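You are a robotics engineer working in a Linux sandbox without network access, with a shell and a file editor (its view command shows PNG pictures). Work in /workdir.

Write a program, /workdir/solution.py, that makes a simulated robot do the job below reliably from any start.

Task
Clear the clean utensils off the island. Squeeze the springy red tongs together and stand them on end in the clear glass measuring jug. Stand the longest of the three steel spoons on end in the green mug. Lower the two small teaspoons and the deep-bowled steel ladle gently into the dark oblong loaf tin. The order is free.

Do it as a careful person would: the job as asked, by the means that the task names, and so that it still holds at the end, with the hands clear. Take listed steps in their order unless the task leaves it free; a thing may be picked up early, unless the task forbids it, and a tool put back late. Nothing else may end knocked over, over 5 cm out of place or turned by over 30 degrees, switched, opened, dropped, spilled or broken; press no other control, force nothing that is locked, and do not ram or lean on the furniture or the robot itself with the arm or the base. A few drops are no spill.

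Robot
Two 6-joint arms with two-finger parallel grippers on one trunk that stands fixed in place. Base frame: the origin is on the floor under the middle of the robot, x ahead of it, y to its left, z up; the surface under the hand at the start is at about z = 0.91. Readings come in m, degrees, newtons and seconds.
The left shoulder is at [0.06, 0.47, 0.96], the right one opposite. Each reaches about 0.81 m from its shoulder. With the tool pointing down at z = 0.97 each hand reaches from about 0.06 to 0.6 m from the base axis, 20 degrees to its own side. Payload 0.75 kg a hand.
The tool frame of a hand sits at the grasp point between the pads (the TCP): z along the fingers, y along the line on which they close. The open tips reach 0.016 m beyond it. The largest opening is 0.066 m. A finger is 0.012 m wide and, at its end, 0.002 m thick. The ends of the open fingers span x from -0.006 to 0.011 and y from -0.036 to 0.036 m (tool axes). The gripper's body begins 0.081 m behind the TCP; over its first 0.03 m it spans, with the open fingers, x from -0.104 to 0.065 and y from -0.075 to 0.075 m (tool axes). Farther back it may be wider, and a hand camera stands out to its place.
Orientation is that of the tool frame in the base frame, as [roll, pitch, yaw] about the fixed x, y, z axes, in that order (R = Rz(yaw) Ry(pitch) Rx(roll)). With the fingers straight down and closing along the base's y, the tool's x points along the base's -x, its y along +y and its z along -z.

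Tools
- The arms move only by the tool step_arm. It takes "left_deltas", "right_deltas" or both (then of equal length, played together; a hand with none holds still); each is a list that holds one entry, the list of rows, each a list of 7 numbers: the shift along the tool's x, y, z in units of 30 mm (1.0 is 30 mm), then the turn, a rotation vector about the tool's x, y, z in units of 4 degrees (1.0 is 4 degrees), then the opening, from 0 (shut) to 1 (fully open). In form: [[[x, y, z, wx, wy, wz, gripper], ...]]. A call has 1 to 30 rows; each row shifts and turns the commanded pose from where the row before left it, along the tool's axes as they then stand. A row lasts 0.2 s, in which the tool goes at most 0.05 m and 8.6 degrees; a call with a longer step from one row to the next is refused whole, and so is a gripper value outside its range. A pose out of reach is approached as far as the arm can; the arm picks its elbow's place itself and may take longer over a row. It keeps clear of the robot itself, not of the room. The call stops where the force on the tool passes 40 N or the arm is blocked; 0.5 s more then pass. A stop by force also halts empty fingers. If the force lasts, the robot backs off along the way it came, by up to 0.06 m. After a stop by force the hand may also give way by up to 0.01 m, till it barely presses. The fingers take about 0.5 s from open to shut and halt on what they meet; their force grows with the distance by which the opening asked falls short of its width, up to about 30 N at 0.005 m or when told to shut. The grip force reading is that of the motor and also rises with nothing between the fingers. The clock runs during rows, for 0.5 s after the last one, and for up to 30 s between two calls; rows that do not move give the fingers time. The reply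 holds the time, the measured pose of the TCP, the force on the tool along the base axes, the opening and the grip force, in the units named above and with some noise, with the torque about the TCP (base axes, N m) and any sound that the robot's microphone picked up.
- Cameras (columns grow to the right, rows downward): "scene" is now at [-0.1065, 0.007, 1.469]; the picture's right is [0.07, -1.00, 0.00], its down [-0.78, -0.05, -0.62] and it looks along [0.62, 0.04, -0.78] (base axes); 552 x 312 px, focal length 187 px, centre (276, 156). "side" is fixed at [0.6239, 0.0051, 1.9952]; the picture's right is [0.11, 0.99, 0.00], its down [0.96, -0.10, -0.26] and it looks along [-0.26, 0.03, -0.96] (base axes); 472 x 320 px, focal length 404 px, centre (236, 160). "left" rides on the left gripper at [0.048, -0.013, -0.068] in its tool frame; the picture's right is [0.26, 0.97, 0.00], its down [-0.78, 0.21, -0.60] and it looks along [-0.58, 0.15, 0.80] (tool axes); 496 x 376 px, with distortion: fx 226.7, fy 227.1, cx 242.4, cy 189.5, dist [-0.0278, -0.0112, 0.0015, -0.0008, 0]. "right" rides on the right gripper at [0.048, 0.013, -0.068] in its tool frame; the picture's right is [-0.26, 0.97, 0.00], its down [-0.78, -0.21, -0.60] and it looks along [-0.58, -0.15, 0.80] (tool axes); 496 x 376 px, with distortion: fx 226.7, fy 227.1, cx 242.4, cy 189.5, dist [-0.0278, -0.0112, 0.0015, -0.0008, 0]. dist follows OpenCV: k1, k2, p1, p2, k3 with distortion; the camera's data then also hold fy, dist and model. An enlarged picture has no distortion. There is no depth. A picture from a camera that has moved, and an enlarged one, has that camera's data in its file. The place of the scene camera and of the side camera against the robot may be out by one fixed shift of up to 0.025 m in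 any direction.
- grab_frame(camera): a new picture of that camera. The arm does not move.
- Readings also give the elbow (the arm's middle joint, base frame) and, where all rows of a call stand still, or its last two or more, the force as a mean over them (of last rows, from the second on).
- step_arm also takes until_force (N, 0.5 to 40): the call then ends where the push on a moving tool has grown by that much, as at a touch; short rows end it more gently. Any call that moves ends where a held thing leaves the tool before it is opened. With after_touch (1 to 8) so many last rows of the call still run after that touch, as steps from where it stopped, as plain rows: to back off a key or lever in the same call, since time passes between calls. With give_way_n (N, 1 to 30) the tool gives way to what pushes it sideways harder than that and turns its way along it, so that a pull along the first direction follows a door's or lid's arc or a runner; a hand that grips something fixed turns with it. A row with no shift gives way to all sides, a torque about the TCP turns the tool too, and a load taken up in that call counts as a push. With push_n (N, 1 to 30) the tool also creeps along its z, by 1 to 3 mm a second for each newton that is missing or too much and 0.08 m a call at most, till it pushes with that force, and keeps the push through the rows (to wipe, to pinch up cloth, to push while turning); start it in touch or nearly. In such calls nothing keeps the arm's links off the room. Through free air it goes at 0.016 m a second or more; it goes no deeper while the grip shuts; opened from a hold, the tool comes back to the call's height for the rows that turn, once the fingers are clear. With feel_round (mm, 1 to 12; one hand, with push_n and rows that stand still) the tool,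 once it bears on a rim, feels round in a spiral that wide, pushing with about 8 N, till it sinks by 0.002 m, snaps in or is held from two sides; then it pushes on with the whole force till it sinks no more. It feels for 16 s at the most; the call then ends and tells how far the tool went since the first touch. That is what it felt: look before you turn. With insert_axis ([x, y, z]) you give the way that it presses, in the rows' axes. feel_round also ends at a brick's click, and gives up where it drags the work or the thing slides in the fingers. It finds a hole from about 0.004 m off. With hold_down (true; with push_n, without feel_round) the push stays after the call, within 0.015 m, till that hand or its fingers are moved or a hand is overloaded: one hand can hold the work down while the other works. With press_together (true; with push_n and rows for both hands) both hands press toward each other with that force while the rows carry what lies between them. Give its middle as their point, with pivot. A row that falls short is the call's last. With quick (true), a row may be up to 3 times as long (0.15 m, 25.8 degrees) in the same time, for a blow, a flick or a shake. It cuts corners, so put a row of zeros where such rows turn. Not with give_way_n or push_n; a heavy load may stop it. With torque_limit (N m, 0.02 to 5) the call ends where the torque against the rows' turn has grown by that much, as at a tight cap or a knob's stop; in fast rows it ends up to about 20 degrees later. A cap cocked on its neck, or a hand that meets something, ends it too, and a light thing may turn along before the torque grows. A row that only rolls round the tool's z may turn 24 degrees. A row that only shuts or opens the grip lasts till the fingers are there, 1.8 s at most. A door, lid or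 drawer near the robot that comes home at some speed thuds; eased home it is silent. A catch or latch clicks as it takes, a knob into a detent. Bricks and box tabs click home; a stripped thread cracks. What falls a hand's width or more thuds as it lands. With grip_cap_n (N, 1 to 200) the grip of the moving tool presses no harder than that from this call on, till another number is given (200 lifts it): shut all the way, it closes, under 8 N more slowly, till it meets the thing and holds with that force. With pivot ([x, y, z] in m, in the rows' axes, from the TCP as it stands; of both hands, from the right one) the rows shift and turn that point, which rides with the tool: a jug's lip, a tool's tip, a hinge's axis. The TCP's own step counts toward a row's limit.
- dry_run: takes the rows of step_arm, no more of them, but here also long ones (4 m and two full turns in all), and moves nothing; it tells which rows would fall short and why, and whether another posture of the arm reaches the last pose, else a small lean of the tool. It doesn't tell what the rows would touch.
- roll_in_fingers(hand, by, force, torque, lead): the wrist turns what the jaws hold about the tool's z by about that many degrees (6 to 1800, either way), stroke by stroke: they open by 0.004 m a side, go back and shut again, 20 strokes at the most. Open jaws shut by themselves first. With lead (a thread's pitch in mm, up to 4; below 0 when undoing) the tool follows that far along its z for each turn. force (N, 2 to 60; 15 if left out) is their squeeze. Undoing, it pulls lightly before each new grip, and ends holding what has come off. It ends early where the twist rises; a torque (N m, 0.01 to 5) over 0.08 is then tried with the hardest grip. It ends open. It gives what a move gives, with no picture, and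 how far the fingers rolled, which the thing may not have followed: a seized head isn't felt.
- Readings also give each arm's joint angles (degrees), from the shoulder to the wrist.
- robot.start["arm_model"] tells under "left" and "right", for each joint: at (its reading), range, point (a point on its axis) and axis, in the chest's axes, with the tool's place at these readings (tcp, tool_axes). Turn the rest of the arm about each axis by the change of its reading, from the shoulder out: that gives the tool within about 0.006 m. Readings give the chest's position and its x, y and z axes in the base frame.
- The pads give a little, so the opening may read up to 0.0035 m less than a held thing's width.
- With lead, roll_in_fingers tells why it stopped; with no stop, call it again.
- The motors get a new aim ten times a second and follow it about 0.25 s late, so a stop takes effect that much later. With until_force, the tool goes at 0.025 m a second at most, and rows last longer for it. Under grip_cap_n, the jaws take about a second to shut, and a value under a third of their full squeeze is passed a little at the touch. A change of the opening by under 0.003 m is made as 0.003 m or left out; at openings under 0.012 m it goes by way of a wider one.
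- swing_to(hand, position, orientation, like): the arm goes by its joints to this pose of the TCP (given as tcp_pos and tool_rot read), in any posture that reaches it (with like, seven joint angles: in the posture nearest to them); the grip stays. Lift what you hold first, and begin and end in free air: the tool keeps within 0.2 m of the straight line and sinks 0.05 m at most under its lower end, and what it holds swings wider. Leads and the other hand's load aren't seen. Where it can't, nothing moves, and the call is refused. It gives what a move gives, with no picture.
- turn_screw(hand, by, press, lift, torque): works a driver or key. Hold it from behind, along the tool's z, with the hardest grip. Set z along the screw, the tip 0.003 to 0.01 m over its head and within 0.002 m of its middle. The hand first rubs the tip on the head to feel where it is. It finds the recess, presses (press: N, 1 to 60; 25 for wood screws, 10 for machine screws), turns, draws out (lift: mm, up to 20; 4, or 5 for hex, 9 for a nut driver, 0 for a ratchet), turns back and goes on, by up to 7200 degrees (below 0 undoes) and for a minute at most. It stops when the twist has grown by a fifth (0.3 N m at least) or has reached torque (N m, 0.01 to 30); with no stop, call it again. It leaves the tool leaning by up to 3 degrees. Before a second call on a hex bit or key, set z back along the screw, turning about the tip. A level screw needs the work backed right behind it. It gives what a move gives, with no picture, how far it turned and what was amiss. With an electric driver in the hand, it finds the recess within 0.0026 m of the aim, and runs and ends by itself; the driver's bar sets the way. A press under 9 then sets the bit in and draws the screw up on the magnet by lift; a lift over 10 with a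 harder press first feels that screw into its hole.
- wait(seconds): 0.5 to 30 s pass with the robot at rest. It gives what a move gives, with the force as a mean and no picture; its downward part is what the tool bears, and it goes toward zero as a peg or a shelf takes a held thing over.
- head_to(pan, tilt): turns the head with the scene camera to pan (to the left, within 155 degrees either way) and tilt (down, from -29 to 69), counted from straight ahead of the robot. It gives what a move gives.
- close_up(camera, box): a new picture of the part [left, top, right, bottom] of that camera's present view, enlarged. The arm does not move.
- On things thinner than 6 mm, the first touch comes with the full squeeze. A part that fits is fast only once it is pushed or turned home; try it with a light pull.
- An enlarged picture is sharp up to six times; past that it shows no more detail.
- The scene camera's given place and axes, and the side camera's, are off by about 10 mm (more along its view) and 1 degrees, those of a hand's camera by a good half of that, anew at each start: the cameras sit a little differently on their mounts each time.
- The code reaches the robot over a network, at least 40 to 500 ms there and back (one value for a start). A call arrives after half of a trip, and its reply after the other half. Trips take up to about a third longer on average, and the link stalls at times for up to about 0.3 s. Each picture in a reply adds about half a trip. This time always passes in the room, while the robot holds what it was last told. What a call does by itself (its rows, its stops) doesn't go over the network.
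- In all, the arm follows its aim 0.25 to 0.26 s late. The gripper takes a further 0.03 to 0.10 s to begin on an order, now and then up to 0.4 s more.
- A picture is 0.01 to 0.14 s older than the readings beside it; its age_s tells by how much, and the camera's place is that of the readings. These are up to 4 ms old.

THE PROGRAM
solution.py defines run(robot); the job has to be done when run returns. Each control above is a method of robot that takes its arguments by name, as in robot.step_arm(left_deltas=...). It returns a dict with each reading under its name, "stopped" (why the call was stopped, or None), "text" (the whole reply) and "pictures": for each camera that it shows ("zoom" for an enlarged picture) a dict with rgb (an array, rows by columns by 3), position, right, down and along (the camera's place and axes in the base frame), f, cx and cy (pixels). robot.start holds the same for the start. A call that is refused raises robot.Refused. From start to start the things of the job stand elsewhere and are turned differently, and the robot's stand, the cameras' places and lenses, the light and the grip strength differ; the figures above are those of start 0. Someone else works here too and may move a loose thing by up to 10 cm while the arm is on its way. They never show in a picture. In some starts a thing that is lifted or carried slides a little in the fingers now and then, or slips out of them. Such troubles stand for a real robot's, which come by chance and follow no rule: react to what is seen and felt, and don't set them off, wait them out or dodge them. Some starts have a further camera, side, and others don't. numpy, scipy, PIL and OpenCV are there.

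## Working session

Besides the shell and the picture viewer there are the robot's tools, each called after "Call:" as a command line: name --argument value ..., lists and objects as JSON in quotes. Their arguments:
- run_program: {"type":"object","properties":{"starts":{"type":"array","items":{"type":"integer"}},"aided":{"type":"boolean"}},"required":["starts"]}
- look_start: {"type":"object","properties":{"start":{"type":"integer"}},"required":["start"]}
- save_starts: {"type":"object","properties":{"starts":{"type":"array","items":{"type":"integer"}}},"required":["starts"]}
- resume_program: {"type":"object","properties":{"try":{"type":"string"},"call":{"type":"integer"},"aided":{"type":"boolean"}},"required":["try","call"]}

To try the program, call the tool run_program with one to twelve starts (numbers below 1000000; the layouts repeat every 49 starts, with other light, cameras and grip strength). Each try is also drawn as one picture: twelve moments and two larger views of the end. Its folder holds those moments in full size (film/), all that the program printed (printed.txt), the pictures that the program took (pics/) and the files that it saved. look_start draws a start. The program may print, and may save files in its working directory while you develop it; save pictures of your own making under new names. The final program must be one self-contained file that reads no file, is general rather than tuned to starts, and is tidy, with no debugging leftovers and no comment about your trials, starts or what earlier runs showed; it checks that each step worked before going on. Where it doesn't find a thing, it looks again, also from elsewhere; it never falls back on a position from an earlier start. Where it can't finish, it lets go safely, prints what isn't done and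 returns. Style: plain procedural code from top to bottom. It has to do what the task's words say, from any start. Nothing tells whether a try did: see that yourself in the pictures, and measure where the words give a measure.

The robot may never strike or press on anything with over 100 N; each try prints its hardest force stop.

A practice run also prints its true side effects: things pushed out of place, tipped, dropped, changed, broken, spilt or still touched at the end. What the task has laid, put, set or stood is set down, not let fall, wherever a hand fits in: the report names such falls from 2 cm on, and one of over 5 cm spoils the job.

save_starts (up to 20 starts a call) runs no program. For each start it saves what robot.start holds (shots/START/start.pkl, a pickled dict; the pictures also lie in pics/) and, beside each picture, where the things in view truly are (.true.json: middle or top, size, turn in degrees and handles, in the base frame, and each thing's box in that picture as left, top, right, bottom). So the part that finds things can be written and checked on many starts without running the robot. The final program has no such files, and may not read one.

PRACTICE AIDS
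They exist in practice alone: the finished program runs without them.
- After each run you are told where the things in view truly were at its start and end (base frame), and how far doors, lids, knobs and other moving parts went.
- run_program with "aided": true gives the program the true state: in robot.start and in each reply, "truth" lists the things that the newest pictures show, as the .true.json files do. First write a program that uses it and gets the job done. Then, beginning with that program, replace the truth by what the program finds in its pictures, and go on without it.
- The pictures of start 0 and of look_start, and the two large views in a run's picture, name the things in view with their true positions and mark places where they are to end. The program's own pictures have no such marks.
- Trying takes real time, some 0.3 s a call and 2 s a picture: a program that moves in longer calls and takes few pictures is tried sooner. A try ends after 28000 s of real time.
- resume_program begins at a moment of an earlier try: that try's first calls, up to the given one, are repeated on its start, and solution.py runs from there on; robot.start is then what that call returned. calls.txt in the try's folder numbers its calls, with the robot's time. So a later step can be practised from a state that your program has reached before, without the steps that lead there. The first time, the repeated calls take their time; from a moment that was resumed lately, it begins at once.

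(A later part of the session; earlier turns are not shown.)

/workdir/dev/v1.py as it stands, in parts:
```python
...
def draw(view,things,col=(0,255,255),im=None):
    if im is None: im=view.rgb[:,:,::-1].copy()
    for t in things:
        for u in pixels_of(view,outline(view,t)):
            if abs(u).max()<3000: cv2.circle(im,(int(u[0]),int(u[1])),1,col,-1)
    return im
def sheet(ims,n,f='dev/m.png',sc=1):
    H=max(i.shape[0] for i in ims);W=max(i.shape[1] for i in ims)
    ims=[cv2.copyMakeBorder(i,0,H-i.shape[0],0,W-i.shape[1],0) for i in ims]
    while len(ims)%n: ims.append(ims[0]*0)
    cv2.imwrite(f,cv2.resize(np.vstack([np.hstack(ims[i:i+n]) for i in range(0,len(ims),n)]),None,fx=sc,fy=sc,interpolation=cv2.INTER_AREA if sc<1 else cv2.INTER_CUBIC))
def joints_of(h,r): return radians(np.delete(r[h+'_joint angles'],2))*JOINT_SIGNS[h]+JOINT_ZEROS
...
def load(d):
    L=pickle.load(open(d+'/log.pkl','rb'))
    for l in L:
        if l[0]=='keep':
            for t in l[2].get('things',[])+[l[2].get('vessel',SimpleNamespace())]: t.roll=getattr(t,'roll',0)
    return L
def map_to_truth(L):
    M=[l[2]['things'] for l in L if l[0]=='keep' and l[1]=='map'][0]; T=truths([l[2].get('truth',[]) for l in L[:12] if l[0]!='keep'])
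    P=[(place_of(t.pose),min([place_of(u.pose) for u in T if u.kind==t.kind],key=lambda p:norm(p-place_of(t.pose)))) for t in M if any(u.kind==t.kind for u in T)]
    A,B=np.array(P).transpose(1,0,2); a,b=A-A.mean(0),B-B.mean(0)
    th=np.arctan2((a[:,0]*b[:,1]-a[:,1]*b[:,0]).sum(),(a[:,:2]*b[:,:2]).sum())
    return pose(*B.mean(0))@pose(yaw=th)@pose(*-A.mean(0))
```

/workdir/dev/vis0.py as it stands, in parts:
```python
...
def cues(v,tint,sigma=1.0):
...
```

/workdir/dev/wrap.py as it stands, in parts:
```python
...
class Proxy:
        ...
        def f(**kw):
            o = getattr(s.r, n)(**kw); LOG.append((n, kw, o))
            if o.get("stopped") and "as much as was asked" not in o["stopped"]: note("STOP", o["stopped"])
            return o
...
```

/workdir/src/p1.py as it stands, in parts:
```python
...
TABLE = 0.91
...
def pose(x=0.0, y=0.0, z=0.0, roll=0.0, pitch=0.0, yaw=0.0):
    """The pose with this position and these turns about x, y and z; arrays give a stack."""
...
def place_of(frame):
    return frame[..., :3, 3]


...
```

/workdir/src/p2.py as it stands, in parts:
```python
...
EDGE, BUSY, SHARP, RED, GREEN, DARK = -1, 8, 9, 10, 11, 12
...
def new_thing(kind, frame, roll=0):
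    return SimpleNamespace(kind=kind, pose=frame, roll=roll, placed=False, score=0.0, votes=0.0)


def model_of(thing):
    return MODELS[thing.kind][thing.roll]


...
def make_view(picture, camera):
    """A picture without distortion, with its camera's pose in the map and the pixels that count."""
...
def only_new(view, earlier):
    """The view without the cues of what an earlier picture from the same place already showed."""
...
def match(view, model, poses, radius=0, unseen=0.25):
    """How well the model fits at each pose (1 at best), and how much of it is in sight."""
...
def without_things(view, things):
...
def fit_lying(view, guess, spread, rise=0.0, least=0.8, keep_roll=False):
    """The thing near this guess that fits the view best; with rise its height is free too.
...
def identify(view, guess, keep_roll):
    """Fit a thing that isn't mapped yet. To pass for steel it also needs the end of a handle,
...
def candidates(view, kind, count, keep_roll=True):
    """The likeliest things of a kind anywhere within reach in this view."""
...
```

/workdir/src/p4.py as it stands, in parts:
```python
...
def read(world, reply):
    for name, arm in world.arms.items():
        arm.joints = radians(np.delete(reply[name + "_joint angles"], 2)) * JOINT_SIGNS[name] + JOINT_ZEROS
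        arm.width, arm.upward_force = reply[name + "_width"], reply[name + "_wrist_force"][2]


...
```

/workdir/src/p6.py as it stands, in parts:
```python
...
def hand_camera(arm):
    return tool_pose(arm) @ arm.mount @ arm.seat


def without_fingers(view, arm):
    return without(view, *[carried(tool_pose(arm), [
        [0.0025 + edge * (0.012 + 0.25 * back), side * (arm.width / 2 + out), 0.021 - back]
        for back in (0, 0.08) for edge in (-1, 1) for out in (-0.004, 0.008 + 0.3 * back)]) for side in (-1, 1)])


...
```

View /workdir/dev/m.png

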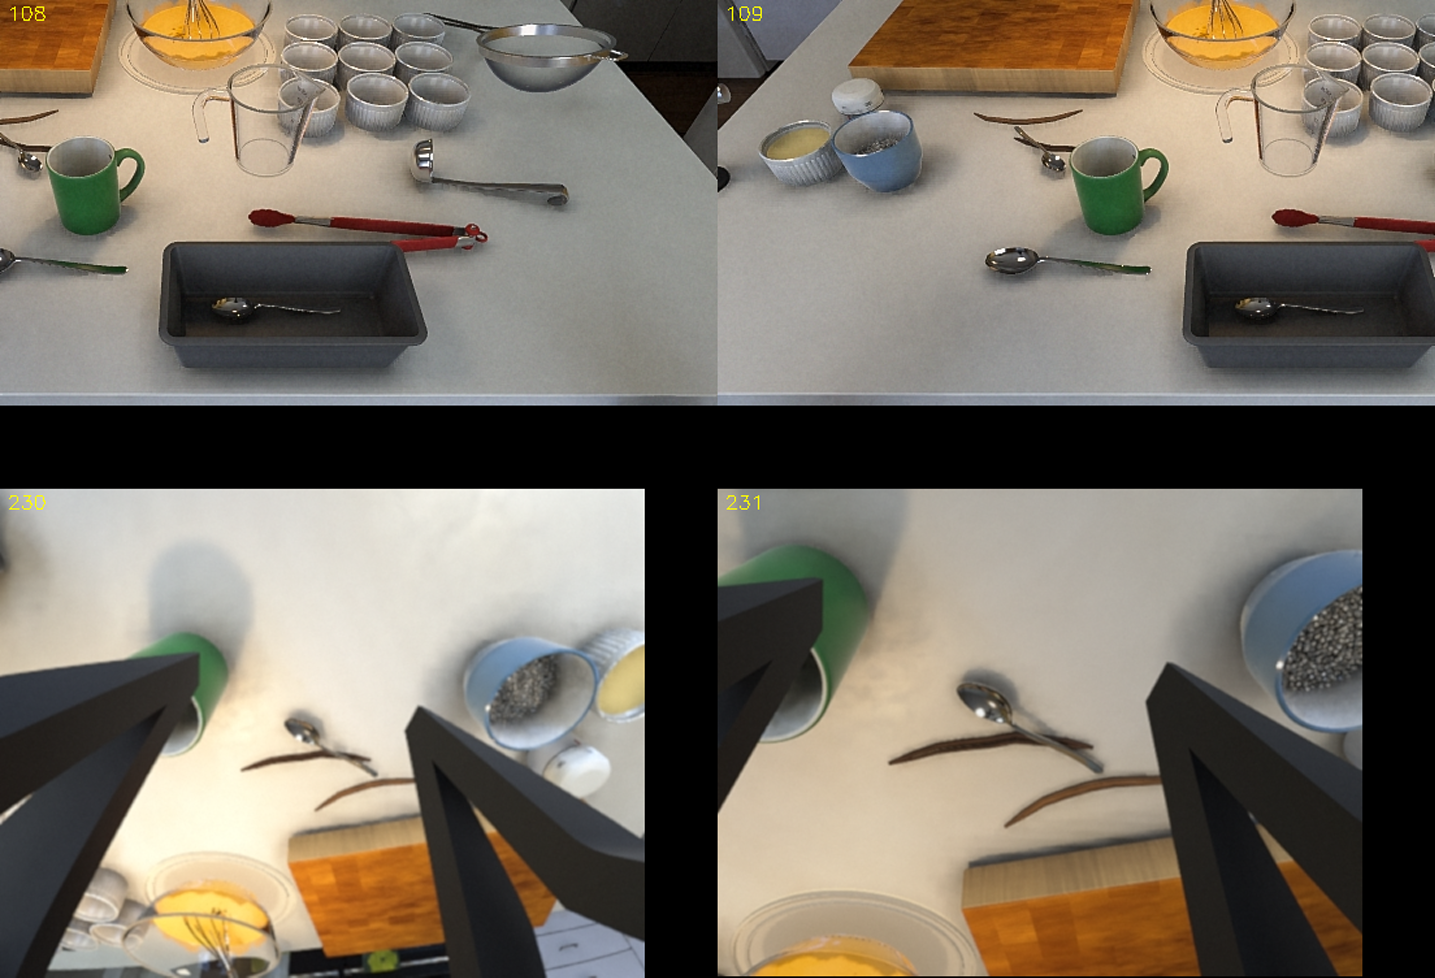

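```bash
cd /workdir && export OMP_NUM_THREADS=1; cat > dev/c84.py <<'E'
exec(open('dev/v1.py').read())
np.set_printoptions(precision=3)
L=load('runs/016_start84'); C=[l for l in L if l[0]!='keep']; X=inv(map_to_truth(L))
M=[l[2] for l in L if l[0]=='keep' and l[1]=='map'][0]; A={l[2]['arm'].name:l[2]['arm'] for l in L if l[0]=='keep' and l[1]=='arm'}
true=new_thing('teaspoon',X@pose(0.598,0.267,TABLE,yaw=radians(-142))); print(place_of(true.pose))
def view(n):
    nm,kw,r=C[n-1]; p=list(r['pictures'].values())[0]
    if kw['camera']=='scene': return make_view(p,M['head'])
    a=A[kw['camera']]; q=[c[2] for c in C[:n] if 'left_tcp_pos' in c[2]][-1]; a.joints=joints_of(a.name,q); a.width=q[a.name+'_width']
    return without_fingers(make_view(p,hand_camera(a)),a)
ims=[]
for n,v in [(109,view(109)),('new',only_new(view(109),view(7))),(110,view(110)),(111,view(111)),(230,view(230)),(231,view(231))]:
    raw=fit_lying(v,true,0.006); f=identify(v,raw,False); m=model_of(raw)
    pos=match(v,m[m[:,7]>0],raw.pose,1,0)[0]; neg=match(v,m[m[:,7]<0],raw.pose,1,0)[0]
    print(n,'raw %.2f (+%.2f %.2f) id %.2f'%(raw.score,pos,neg,f.score),raw.roll,place_of(raw.pose-true.pose))
    if n in(109,'new'): print('   cands',[(round(float(c.score),2),place_of(c.pose)[:2],round(degrees(np.arctan2(c.pose[1,0],c.pose[0,0])))) for c in candidates(without_things(v,[t for t in M['things'] if t.kind!='teaspoon']),'teaspoon',4,False)])
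    im=draw(v,[raw]) if n!='new' else cv2.cvtColor(v.cues[BUSY],cv2.COLOR_GRAY2BGR); ims.append(im)
sheet(ims,2,sc=1.3)
E
python dev/c84.py
```

```text
[0.596 0.266 0.91 ]
109 raw 0.28 (+0.52 -0.24) id 0.16 0 [-0.017  0.001  0.   ]
   cands [(0.2, array([0.799, 0.559]), -106), (0.28, array([0.646, 0.324]), -123), (0.25, array([0.794, 0.262]), 100), (0.16, array([0.797, 0.522]), -112)]
new raw 0.43 (+0.48 -0.06) id 0.43 0 [-0.     0.002  0.   ]
   cands [(0.44, array([0.596, 0.268]), -140), (0.29, array([0.526, 0.206]), 42), (0.43, array([0.596, 0.268]), -140), (0.12, array([0.597, 0.274]), 49)]
110 raw 0.33 (+0.52 -0.19) id 0.22 0 [-0.004  0.003  0.   ]
111 raw 0.33 (+0.63 -0.30) id 0.32 0 [0.001 0.002 0.   ]
230 raw 0.45 (+0.59 -0.16) id 0.33 0 [-0.007  0.002  0.   ]
231 raw 0.41 (+0.58 -0.16) id 0.41 0 [-0.008  0.002  0.   ]
```

View /workdir/dev/m.png

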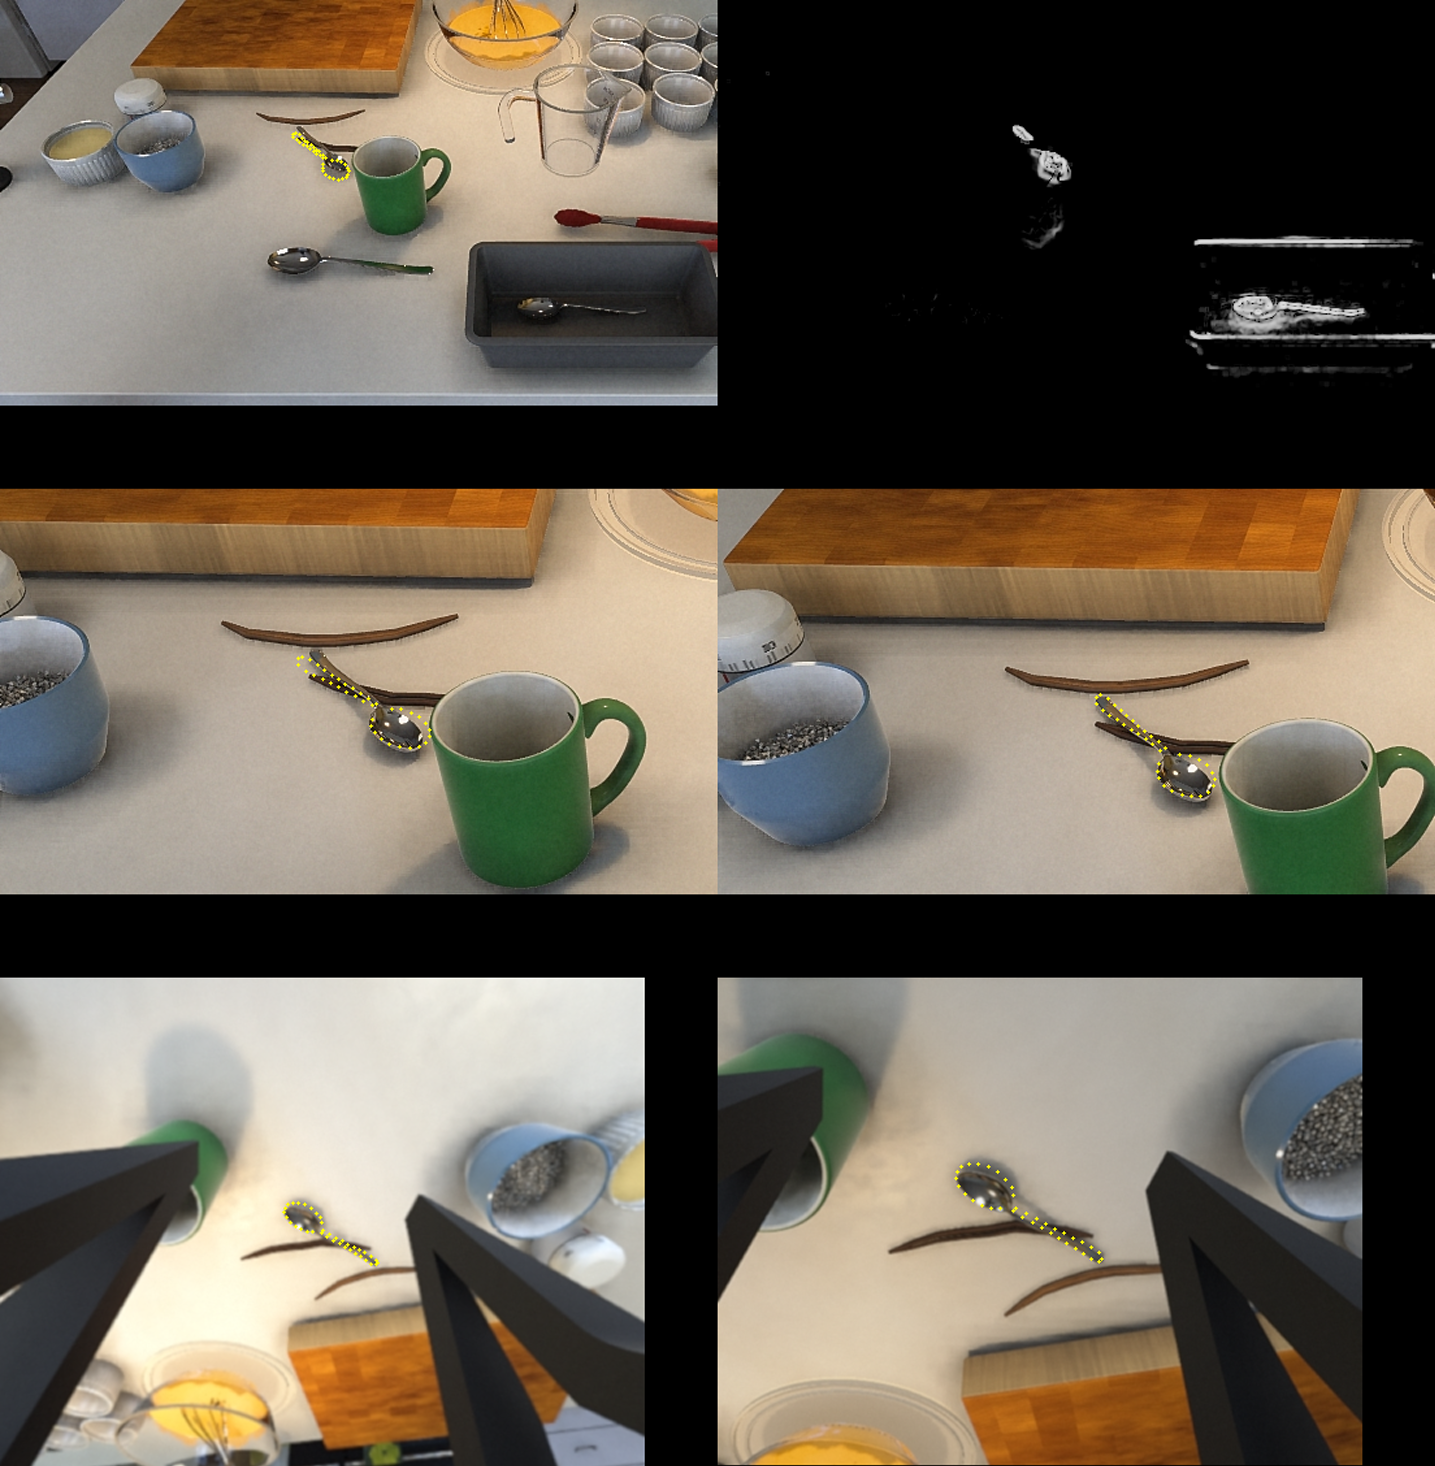

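```bash
cd /workdir && wc -l src/*.py && cat src/p1.py src/p2.py
```

```text
  137 src/p1.py
  362 src/p2.py
   54 src/p3.py
  123 src/p4.py
  268 src/p5.py
  194 src/p6.py
  307 src/p7.py
 1445 total
"""Clear the utensils off the island: teaspoons and ladle into the loaf tin, the long spoon
into the mug, the tongs into the measuring jug.

The things are found by fitting outline models to the head camera's pictures. Each arm is then
calibrated against that map with its own camera. Every utensil is looked at again before it is
gripped, measured in the hand before it goes in, set down by touch and checked afterwards.
Lengths are in metres, angles in radians, poses are 4 x 4 matrices (often stacks of them).
"""
from itertools import product
from types import SimpleNamespace

import cv2
import numpy as np
from numpy import degrees, pi, radians
from numpy.linalg import inv, norm
from scipy.optimize import least_squares
from scipy.spatial import cKDTree
from scipy.spatial.transform import Rotation

TABLE = 0.91
RANDOM = np.random.default_rng(0)


class Trouble(Exception):
    """A step did not work out; the message says which."""


# ---------------------------------------------------------------- geometry

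def pose(x=0.0, y=0.0, z=0.0, roll=0.0, pitch=0.0, yaw=0.0):
    """The pose with this position and these turns about x, y and z; arrays give a stack."""
    values = np.stack(np.broadcast_arrays(x, y, z, roll, pitch, yaw), -1).astype(float)
    flat = values.reshape(-1, 6)
    result = np.tile(np.eye(4), (len(flat), 1, 1))
    result[:, :3, :3] = Rotation.from_euler("xyz", flat[:, 3:]).as_matrix()
    result[:, :3, 3] = flat[:, :3]
    return result.reshape(values.shape[:-1] + (4, 4))


def place_of(frame):
    return frame[..., :3, 3]


def lifted(frame, height):
    return pose(z=height) @ frame


def carried(frame, points):
    """Points given in a frame (or in each of a stack), in the frame's parent."""
    return np.asarray(points) @ np.swapaxes(frame[..., :3, :3], -1, -2) + frame[..., None, :3, 3]


def step_between(start, end):
    """Shift and rotation vector from one pose to another, in the first one's axes."""
    change = inv(start) @ end
    return place_of(change), Rotation.from_matrix(change[..., :3, :3]).as_rotvec()


def over(value, limit):
    return np.maximum(value - limit, 0)


def between(knots, places):
    return np.stack([np.interp(places, np.arange(len(knots)), column) for column in knots.T], -1)


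def altered(record, **changes):
    return SimpleNamespace(**{**vars(record), **changes})


def search(rate, start, spread, levels, count=200):
    """Evolve parameter rows towards the highest rate(rows, level); gives the best and its rate."""
    best = np.atleast_2d(start).astype(float)
    for done, level in enumerate(levels):
        first, second, third = best[RANDOM.integers(len(best), size=(3, count))]
        noise = RANDOM.normal(size=first.shape) * spread * 0.03 ** (done / (len(levels) - 1))
        rows = np.vstack([best, first + (second - third) * RANDOM.uniform(0, 0.7, (count, 1)) + noise])
        rates = rate(rows, level)
        best = rows[np.argsort(-rates)[:max(12, count // 40)]]
    return best[0], rates.max()


# ---------------------------------------------------------------- the arms' kinematics

SIDE = {"left": 1, "right": -1}
JOINT_SIGNS = {"left": np.array([-1, 1, 1, -1, 1, -1]), "right": np.ones(6)}
JOINT_ZEROS = radians([0, 11.31, -11.31, 0, 0, 0])
JOINT_LOW = radians([-100, -60, 15, -150, 14, -167])
JOINT_HIGH = radians([100, 79, 160, 150, 120, 167])
UPPER_ARM, FOREARM, HAND = 0.30594, 0.3, 0.2


def shoulder(arm):
    return np.array([0.06, 0.47 * SIDE[arm.name], 0.96])


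def within_range(joints):
    """Plans keep to JOINT_LOW and JOINT_HIGH; corrections on the way may go a little further."""
    return np.clip(joints, JOINT_LOW - radians(6), JOINT_HIGH + radians(6))


def chain(arm, joints):
    """Poses of elbow, wrist and tool for these joint angles, on an ideal arm."""
    swing, lift, bend, twist, flex, spin = np.moveaxis(joints, -1, 0)
    elbow = pose(*shoulder(arm), pitch=lift, yaw=swing) @ pose(z=UPPER_ARM)
    wrist = elbow @ pose(pitch=bend) @ pose(z=FOREARM)
    return elbow, wrist, wrist @ pose(pitch=flex, yaw=twist) @ pose(z=HAND, yaw=spin)


def tool_pose(arm, joints=None):
    """Where the calibrated arm's tool is in the map at these joint readings (or at present)."""
    return arm.base @ chain(arm, (arm.joints if joints is None else joints) + arm.offsets)[2]


def joints_for(arm, tool):
    """Joint readings for a tool pose. Far out the tool leans about its TCP to keep the elbow bent."""
    tool = inv(arm.base) @ tool
    point = place_of(tool) - shoulder(arm)
    distance = norm(point, axis=-1, keepdims=True)
    reach = np.clip(distance - 0.162, 0.58, 0.598)
    allowed = np.arccos(np.clip((distance ** 2 + HAND ** 2 - reach ** 2) / (2 * distance * HAND), -1, 1))
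    angle = np.arccos(np.clip((tool[..., :3, 2] * point).sum(-1, keepdims=True) / distance, -1, 1))
    axis = np.cross(tool[..., :3, 2], point)
    lean = axis / (norm(axis, axis=-1, keepdims=True) + 1e-9) * over(angle, allowed)
    axes = Rotation.from_rotvec(lean.reshape(-1, 3)).as_matrix().reshape(lean.shape + (3,)) @ tool[..., :3, :3]
    x, y, z = np.moveaxis(point - HAND * axes[..., 2], -1, 0)
    span = np.minimum(x * x + y * y + z * z, reach[..., 0] ** 2)
    bend = np.arccos(np.clip((span - UPPER_ARM ** 2 - FOREARM ** 2) / (2 * UPPER_ARM * FOREARM), -1, 1))
    swing = np.arctan2(y, x)
    lift = np.arctan2(np.hypot(x, y), z) - np.arctan2(FOREARM * np.sin(bend), UPPER_ARM + FOREARM * np.cos(bend))
    rest = np.swapaxes(pose(pitch=lift + bend, yaw=swing)[..., :3, :3], -1, -2) @ axes
    twist = np.arctan2(rest[..., 1, 2], rest[..., 0, 2])
    flex = np.arccos(np.clip(rest[..., 2, 2], -1, 1))
    spin = np.arctan2(rest[..., 2, 1], -rest[..., 2, 0])
    return (np.stack([swing, lift, bend, twist, flex, spin], -1) - arm.offsets + pi) % (2 * pi) - pi


# ---------------------------------------------------------------- models of the things
# A model has a row for each point: position, tangent, cue and weight (below 0: the cue should be
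# absent). The origin is on the table under the thing's middle; x points to the bowl or the tips.

EDGE, BUSY, SHARP, RED, GREEN, DARK = -1, 8, 9, 10, 11, 12
FULL_CUE = 200


def part(points, cue, weight):
    points = np.asarray(points, float)
    tangents = np.gradient(points, axis=0) if len(points) > 1 else np.ones((1, 3))
    return np.c_[points, tangents, np.full(len(points), cue), np.full(len(points), weight / len(points))]


def line(x, y, z):
    return np.stack(np.broadcast_arrays(x, y, z), -1).astype(float)


def arc(long, wide, z, count, half_angle=None, x=0.0):
    half = radians(half_angle or 180 - 180 / count)
    angles = np.linspace(-half, half, count)
    return line(x + long * np.cos(angles), wide * np.sin(angles), z)


def rolled(roll, height, slope):
    """A turn about a line that rises along x."""
    axis = pose(z=height, pitch=-slope)
    return axis @ pose(roll=roll) @ inv(axis)


def strip(middle, half, roll, weight):
    """A flat handle: two edges with a clear table beside them."""
    return [piece for side in (-1, 1) for piece in (
        part(middle + side * line(0, half * np.cos(roll), half * np.sin(roll)), EDGE, weight / 2),
        part(middle + side * line(0, half + 0.01, 0), SHARP, -weight / 2))]


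def spoon_model(size, roll):
    def placed(points):
        return size * carried(rolled(roll, 0.0085, 0.07), points)

    x = np.linspace(-0.088, 0.027, 10)
    half = np.interp(x, [-0.07, -0.026, 0.027], [0.0057, 0.0036, 0.0023])
    z = np.interp(x, [-0.07, -0.026, 0, 0.027], [0.0018, 0.0095, 0.0142, 0.0177])
    return np.vstack(strip(placed(line(x, 0, z)), half * size, roll, 0.42) + [
        part(placed(line(-0.0945, [-0.002, 0.002], 0.003)), EDGE, 0.1),
        part(placed(line([-0.106, -0.114], 0, 0.003)), SHARP, -0.15),
        part(placed(arc(0.031, 0.0195, 0.013, 16, 150, 0.0635)), EDGE, 0.48),
        part(placed(arc(0.043, 0.033, 0.011, 10, 140, 0.0635)), SHARP, -0.2)])


def ladle_model(roll):
    """The ladle lies on its hook and on the edge of its bowl, and can roll about the two."""
    turn = lifted(rolled(roll, 0.025, 0.1), -0.005 * abs(np.sin(roll)))
    x = np.linspace(-0.08, 0.05, 12)
    half = np.interp(x, [-0.08, -0.03, 0.02], [0.0081, 0.0055, 0.0046])
    z = np.interp(x, [-0.08, -0.02, 0.02, 0.05], [0.031, 0.0147, 0.0048, 0.0012])
    return np.vstack(strip(carried(turn, line(x, 0, z)), half, roll, 0.42) + [
        part(carried(turn @ pose(-0.087, 0, 0.0165, roll=pi / 2), arc(0.0125, 0.0125, 0, 10)), BUSY, 0.14),
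        part(line(-0.116, [-0.01, 0.01], 0.018), SHARP, -0.1),
        part(carried(turn @ pose(0.07, 0, 0.032, pitch=radians(-71)), arc(0.028, 0.028, 0, 14, 150)), EDGE, 0.36),
        part(carried(turn, line(0.085, [0, 0.012, -0.012, 0], [0.03, 0.035, 0.035, 0.045])), BUSY, 0.08),
        part(arc(0.05, 0.05, 0.025, 7, 90, 0.075), SHARP, -0.2)])


def tongs_model(gape):
    """Red grips and tips with bare steel between them; gape is half the distance of the tips."""
    pieces = [part([[-0.125, 0, 0.028], [-0.14, 0, 0.015]], RED, 0.08)]
    for side in (-1, 1):
        for x, beside, weight in ((np.linspace(-0.099, 0.037, 16), 0, 0.27), (np.linspace(0.09, 0.135, 8), 0, 0.19),
                                  (np.array([0.044, 0.046, 0.081, 0.083, 0.142, 0.146]), 0, -0.14),
                                  (np.linspace(-0.1, 0.13, 6), 0.028, -0.1)):
            y = side * (np.interp(x, [-0.127, 0.142], [0.0065, gape]) + beside)
            across, up = np.resize([[-2, -7], [2, 7], [2, -7], [-2, 7]], (len(x), 2)).T / 1000
            pieces.append(part(line(x, y + across, 0.015 + up), RED, weight))
    return np.vstack(pieces)


def oblong(long, wide, z, count):
    along = np.linspace(-0.85, 0.85, count)
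    return [edge for side in (-1, 1) for edge in (line(long * along, side * wide, z),
                                                  line(side * long, wide * along, z))]


def tin_model():
    return np.vstack([part(edge, cue, weight)
                      for grow, cue, weight in ((0, EDGE, 0.15), (-0.006, DARK, 0.1), (0.007, DARK, -0.08))
                      for edge in oblong(0.125 + grow, 0.065 + grow, 0.07, 6)])


def flanks(foot, top, low, high, weight):
    """The outline of something round, whose model is always turned to face the camera."""
    return [part(line(0, side * np.linspace(foot, top, 6), np.linspace(low, high, 6)), EDGE, weight / 2)
            for side in (-1, 1)]


def mug_model():
    return np.vstack(flanks(0.0378, 0.039, 0.012, 0.085, 0.16) + [
        part(arc(0.038, 0.038, 0.0955, 16), EDGE, 0.3),
        part(arc(0.036, 0.036, 0.001, 7, 70), EDGE, 0.12),
        part(np.vstack([arc(0.039, 0.039, z, 5, 55) for z in (0.012, 0.05, 0.086)]), GREEN, 0.42),
        part(np.vstack([arc(0.02, 0.02, 0.095, 5), arc(0.05, 0.05, 0, 5, 70)]), GREEN, -0.3)])


def jug_model():
    return np.vstack(flanks(0.0405, 0.0525, 0.012, 0.105, 0.26) + [
        part(arc(0.054, 0.054, 0.119, 24), EDGE, 0.38),
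        part(arc(0.0385, 0.0385, 0.002, 20), EDGE, 0.36),
        part(np.vstack([arc(0.02, 0.02, 0.007, 6), arc(0.053, 0.053, 0, 6, 70)]), BUSY, -0.3)])


# The rolls about its length at which a thing can lie, and a model for each roll that it can have.
SIDEWAYS = (-1.45, 1.45)
LYING = {"ladle": (0, -0.7, 0.7) + SIDEWAYS, "spoon": (0, pi), "teaspoon": (0, pi)}
MODELS = {"tin": {0: tin_model()}, "mug": {0: mug_model()}, "jug": {0: jug_model()}, "tongs": {0: tongs_model(0.0345)},
          "ladle": {roll: ladle_model(roll) for roll in LYING["ladle"]},
          "spoon": {roll: spoon_model(1, roll) for roll in LYING["spoon"] + SIDEWAYS},
          "teaspoon": {roll: spoon_model(0.74, roll) for roll in LYING["teaspoon"] + SIDEWAYS}}
HANDLES = {"mug": carried(pose(z=0.047, roll=pi / 2), arc(0.032, 0.029, 0, 12, 80, 0.04)),
           "jug": between(np.array([[0.052, 0, 0.104], [0.094, 0, 0.102], [0.09, 0, 0.032]]), np.linspace(0, 2, 13))}
SPOUT = between(np.array([[-0.047, -0.028, 0.118], [-0.069, 0, 0.114], [-0.047, 0.028, 0.118]]), np.linspace(0, 2, 10))
# The clear handle shows best at its root and its end; across from it the spout breaks the rim's circle.
HANDLE_MARKS = {"mug": part(HANDLES["mug"], GREEN, 1), "jug": np.vstack([
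    part(line(np.linspace(0.056, 0.075, 6), 0, 0.095), EDGE, 1), part(arc(0.004, 0.004, 0.032, 6, x=0.085), BUSY, 1),
    part(SPOUT, EDGE, 1), part(arc(-0.054, 0.054, 0.119, 5, 14), EDGE, -1)])}
ROUND = ("mug", "jug")
VESSELS = ("tin",) + ROUND
STEEL = ("ladle", "spoon", "teaspoon")


def new_thing(kind, frame, roll=0):
    return SimpleNamespace(kind=kind, pose=frame, roll=roll, placed=False, score=0.0, votes=0.0)


def model_of(thing):
    return MODELS[thing.kind][thing.roll]


def body_points(model):
    return model[model[:, 7] > 0, :3]


def handle_line(kind, roll, leg=0):
    """Where the bent handle of a rolled thing, or one leg of the tongs, runs in the thing's own frame."""
    bend = np.sin(roll) * (1 if kind == "ladle" else -0.32)
    return pose(y=0.016 * bend + 0.0197 * leg, yaw=0.34 * bend + 0.104 * leg)


def handle_of(thing, leg=0):
    return thing.pose @ handle_line(thing.kind, thing.roll, leg)


# ---------------------------------------------------------------- pictures

def given_camera(picture):
    frame = np.eye(4)
    axes = np.array([picture["right"], picture["down"], picture["along"]], float).T
    frame[:3, :3] = Rotation.from_matrix(axes).as_matrix()
    frame[:3, 3] = picture["position"]
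    return frame


def cue_maps(rgb):
    """How strongly each pixel shows: edges in eight directions, any edge, sharp edges, red, green, dark."""
    smooth = cv2.GaussianBlur(rgb.astype(np.float32), (0, 0), 0.9)
    grey = smooth.mean(2)
    light = 8 * (cv2.dilate(grey, np.ones((7, 7))) + 12)
    across, down = cv2.Sobel(grey, cv2.CV_32F, 1, 0) / light, cv2.Sobel(grey, cv2.CV_32F, 0, 1) / light
    slope, direction = np.hypot(across, down), np.arctan2(down, across) + pi / 2
    busy = 1.2 * over(slope, 0.008) / (over(slope, 0.008) + 0.025)
    ridge = busy * (slope / (cv2.dilate(slope, np.ones((3, 3))) + 1e-6)) ** 1.5
    edges = [ridge * np.square(np.square(np.cos(direction - k * pi / 8))) for k in range(8)]
    (red, green, blue), brightest = np.moveaxis(smooth, 2, 0), smooth.max(2)
    others = [(busy - 0.5) / 0.45,
              ((red - np.maximum(green, blue)) / (red + 10) - 0.25) / 0.2 * ((green - blue) / (red + 10) < 0.15),
              ((green - np.maximum(red, blue)) / (green + 10) - 0.1) / 0.15,
              (0.55 - brightest / np.percentile(brightest, 85)) / 0.15]
    return np.array([np.rint(FULL_CUE * cue) for cue in edges + [busy] + list(np.clip(others, 0, 1))], np.uint8)


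def make_view(picture, camera):
    """A picture without distortion, with its camera's pose in the map and the pixels that count."""
    rgb, focal = picture["rgb"], picture["f"]
    if picture.get("dist") is not None:
        lens = np.array([[focal, 0, picture["cx"] - 0.5], [0, picture["fy"], picture["cy"] - 0.5], [0, 0, 1]])
        plain = lens.copy()
        plain[1, 1] = focal
        rgb = cv2.undistort(rgb, lens, np.array(picture["dist"], float), None, plain)
    seen = np.zeros(rgb.shape[:2], np.float32)
    seen[3:-3, 3:-3] = 1
    return SimpleNamespace(rgb=rgb, camera=camera, focal=focal, centre=np.array([picture["cx"], picture["cy"]]),
                           seen=seen, cues=cue_maps(rgb), widened={})


def only_new(view, earlier):
    """The view without the cues of what an earlier picture from the same place already showed."""
    now, then = (cv2.GaussianBlur(each.rgb.astype(np.float32), (0, 0), 1.0) + 10 for each in (view, earlier))
    size = now.shape[1::-1]
    drift = cv2.phaseCorrelate(then.mean(2), now.mean(2), cv2.createHanningWindow(size, cv2.CV_32F))[0]
    then = cv2.warpAffine(then, np.c_[np.eye(2), drift], size, borderMode=cv2.BORDER_REPLICATE)
    then *= np.median(now / then, (0, 1))
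    excess = np.maximum(now - cv2.dilate(then, None), cv2.erode(then, None) - now).max(2)
    change = np.clip(10 * excess / (np.maximum(now, then).max(2) + 20) - 0.5, 0, 1)
    return altered(view, cues=np.rint(view.cues * cv2.dilate(change, None)).astype(np.uint8), widened={})


def pixels_of(view, points):
    local = carried(inv(view.camera), points)
    return np.clip(view.centre + view.focal * local[..., :2] / np.maximum(local[..., 2:], 1e-3), -5000, 5000)


def widened(view, radius):
    """The cue maps, spread so that a model some pixels off still meets them."""
    if radius not in view.widened:
        disc = cv2.getStructuringElement(cv2.MORPH_ELLIPSE, (2 * radius + 1,) * 2)
        view.widened[radius] = np.array([
            cv2.GaussianBlur(cue if index in (BUSY, SHARP) else cv2.dilate(cue, disc), (0, 0), 0.6 + 0.5 * radius)
            for index, cue in enumerate(view.cues)])
    return view.widened[radius]


def match(view, model, poses, radius=0, unseen=0.25):
    """How well the model fits at each pose (1 at best), and how much of it is in sight."""
    if poses.ndim == 3 and len(poses) > 500:
        return np.hstack([match(view, model, poses[first:first + 500], radius, unseen)
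                          for first in range(0, len(poses), 500)])
    frames = (inv(view.camera) @ poses).astype(np.float32)
    model = model.astype(np.float32)
    points = carried(frames, model[:, :3])
    tangents = model[:, 3:6] @ np.swapaxes(frames[..., :3, :3], -1, -2)
    depth = np.maximum(points[..., 2], 1e-3)
    x, y = points[..., 0] / depth, points[..., 1] / depth
    direction = np.arctan2(tangents[..., 1] - y * tangents[..., 2], tangents[..., 0] - x * tangents[..., 2])
    cue = np.where(model[:, 6] == EDGE, np.rint(direction * (8 / pi)).astype(int) & 7, model[:, 6].astype(int))
    column = np.clip(x * view.focal + view.centre[0], 0, view.seen.shape[1] - 1).astype(int)
    row = np.clip(y * view.focal + view.centre[1], 0, view.seen.shape[0] - 1).astype(int)
    seen, wanted = view.seen[row, column], np.maximum(model[:, 7], 0)
    score = (widened(view, radius)[cue, row, column] * seen) @ model[:, 7] / FULL_CUE
    return score + unseen * (1 - seen) @ wanted, seen @ wanted


def facing(view, kind, frame):
    """The pose at which a thing's model is seen: round vessels are turned to the camera."""
    if kind not in ROUND:
        return frame
    x, y, z = np.moveaxis(place_of(frame), -1, 0)
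    return pose(x, y, z, yaw=np.arctan2(view.camera[1, 3] - y, view.camera[0, 3] - x))


def outline(view, thing):
    points = body_points(model_of(thing))
    if thing.kind == "tin":
        points = np.vstack([points] + oblong(0.125, 0.065, 0.07, 2) + oblong(0.112, 0.05, 0, 2))
    return carried(facing(view, thing.kind, thing.pose), points)


def patch(view, points):
    """The convex patch of the picture that these points cover."""
    return cv2.fillConvexPoly(np.zeros_like(view.seen), cv2.convexHull(pixels_of(view, points).astype(np.int32)), 1)


def without(view, *clouds):
    """The view with the patches of these point clouds left out of all fits."""
    covered = np.max([np.zeros_like(view.seen)] + [patch(view, points) for points in clouds], 0)
    return altered(view, seen=view.seen * (1 - cv2.dilate(covered, np.ones((5, 5)))))


def without_things(view, things):
    clouds = [outline(view, thing) for thing in things if thing.kind in VESSELS]
    for thing in things:
        if thing.kind not in VESSELS:
            x = np.tile(body_points(model_of(thing))[:, 0], 2)
            points = np.vstack([outline(view, thing) + [0, 0, z] for z in (-0.005, 0.005)])
            clouds += [points[(x >= start) & (x <= start + 0.055)] for start in np.sort(x)[::8]]
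    return without(view, *clouds)


def fit_lying(view, guess, spread, rise=0.0, least=0.8, keep_roll=False):
    """The thing near this guess that fits the view best; with rise its height is free too.
    Its score is the match of what is in sight, of which at least the given share counts."""
    reach = view.focal * spread / norm(place_of(guess.pose) - place_of(view.camera))
    levels = [min(radius, int(reach * 0.7) + 1) for radius in (6, 6, 3, 3, 1, 1, 1, 1, 0, 0)]
    rolls, fits = LYING.get(guess.kind, [0]), []
    for roll in [guess.roll] if keep_roll and guess.roll in rolls else rolls:
        model, start = MODELS[guess.kind][roll], handle_of(guess) @ inv(handle_line(guess.kind, roll))
        ray = place_of(inv(start) @ view.camera)

        def poses(rows):
            x, y, yaw, z = np.moveaxis(rows, -1, 0)
            return start @ pose(x + z * ray[0] / ray[2], y + z * ray[1] / ray[2], z, yaw=yaw)

        def rate(rows, radius):
            return match(view, model, facing(view, guess.kind, poses(rows)), radius)[0]

        wider = spread + 0.004 * (roll != guess.roll)
        best = search(rate, np.zeros(4), [wider, wider, wider * 9, rise], levels, 300)[0]
        fits.append((rate(best, 1) - 0.05 * (roll != 0), new_thing(guess.kind, poses(best), roll)))
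    fit = max(fits, key=lambda entry: entry[0])[1]
    score, in_sight = match(view, model_of(fit), facing(view, fit.kind, fit.pose), 1, 0)
    return altered(fit, score=score / max(in_sight, least))


def identify(view, guess, keep_roll):
    """Fit a thing that isn't mapped yet. To pass for steel it also needs the end of a handle,
    a bowl that glints, and table of one colour all round."""
    fit = fit_lying(view, guess, 0.004, keep_roll=keep_roll)
    if fit.kind not in STEEL:
        return fit
    model = model_of(fit)
    points = body_points(model)
    end = match(view, part(points[points[:, 0] < 0.8 * points[:, 0].min()], BUSY, 1), fit.pose, 0, 0.6)[0]
    bowl = patch(view, carried(fit.pose, points[points[:, 0] > 0.55 * points[:, 0].max()]))
    grey, glint = view.rgb.min(2), 0.7
    if (bowl * view.seen).sum() > 0.6 * bowl.sum() + 10:
        table = np.percentile(grey[cv2.dilate(bowl, np.ones((25, 25))) > bowl], 80) + 1
        dull, bright = np.percentile(grey[bowl * view.seen > 0], [10, 99]) / table
        glint = np.clip(min(bright - 1, 0.75 - dull) / 0.25, 0, 1)
    pixels = pixels_of(view, carried(fit.pose, model[model[:, 7] < 0, :3]))
    columns, rows = np.clip(pixels, 0, np.array(grey.shape[::-1]) - 1).astype(int).T
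    red, _, blue = cv2.blur(view.rgb, (5, 5))[rows, columns][view.seen[rows, columns] > 0].T + 5.0
    tints = np.ptp(np.percentile(np.log(red / blue), [20, 80])) if len(red) else 0
    fit.score *= min(0.3 + end / 0.7, 1) * (0.6 + 0.4 * glint) * np.clip(1.3 - 1.5 * tints, 0.6, 1)
    return altered(fit, score=fit.score - 0.04 * (fit.roll != 0))


def wrong_size(view, fit):
    """Whether a spoon of the other size, with its bowl in the same place, fits better."""
    if fit.kind not in ("spoon", "teaspoon"):
        return False
    kind, offset = ("teaspoon", 0.0165) if fit.kind == "spoon" else ("spoon", -0.0165)
    return identify(view, new_thing(kind, fit.pose @ pose(offset), fit.roll), True).score > fit.score


def candidates(view, kind, count, keep_roll=True):
    """The likeliest things of a kind anywhere within reach in this view."""
    step, side = (0.01, 0.45) if kind == "tin" else (0.005, 0.57)
    x, y = np.mgrid[0.15:0.8:step, -side:side:step].reshape(2, -1)
    point, cue = {"tin": ([0, 0, 0.07], DARK), "mug": ([0, 0, 0.03], GREEN), "tongs": ([0, 0, 0.015], RED),
                  "jug": ([0, 0.054, 0.118], BUSY)}.get(kind, ([0, 0, 0.01], BUSY))
    likely = match(view, part([point], cue, 1), pose(x, y, TABLE), 6 if kind == "tongs" else 1, 0)[0]
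    spots = np.c_[x, y][likely > (0.03 if kind == "jug" else 0.3)]
    if not len(spots):
        return []
    yaws = np.arange(0, {"tin": pi, "mug": 0.01, "jug": 0.01}.get(kind, 2 * pi), radians(6))
    upright = facing(view, kind, pose(*spots.T, TABLE))
    scores = np.array([match(view, MODELS[kind][0], upright @ pose(yaw=yaw), 2)[0] for yaw in yaws])
    found = []
    for _ in range(count):
        turn, spot = np.unravel_index(scores.argmax(), scores.shape)
        found.append(identify(view, new_thing(kind, upright[spot] @ pose(yaw=yaws[turn])), keep_roll))
        scores[np.ix_(np.cos(yaws - yaws[turn]) > 0.8, norm(spots - spots[spot], axis=1) < 0.03)] = -9
    return found


def turn_to_handle(view, vessel):
    """Turn a round vessel's pose so that its x axis points to the handle, by all views of it so far."""
    frames = pose(*place_of(vessel.pose), yaw=np.arange(0, 2 * pi, 0.05))
    view = without_things(view, [vessel]) if vessel.kind == "mug" else view
    vessel.votes += match(view, HANDLE_MARKS[vessel.kind], frames, 1)[0]
    vessel.pose = frames[vessel.votes.argmax()]
```

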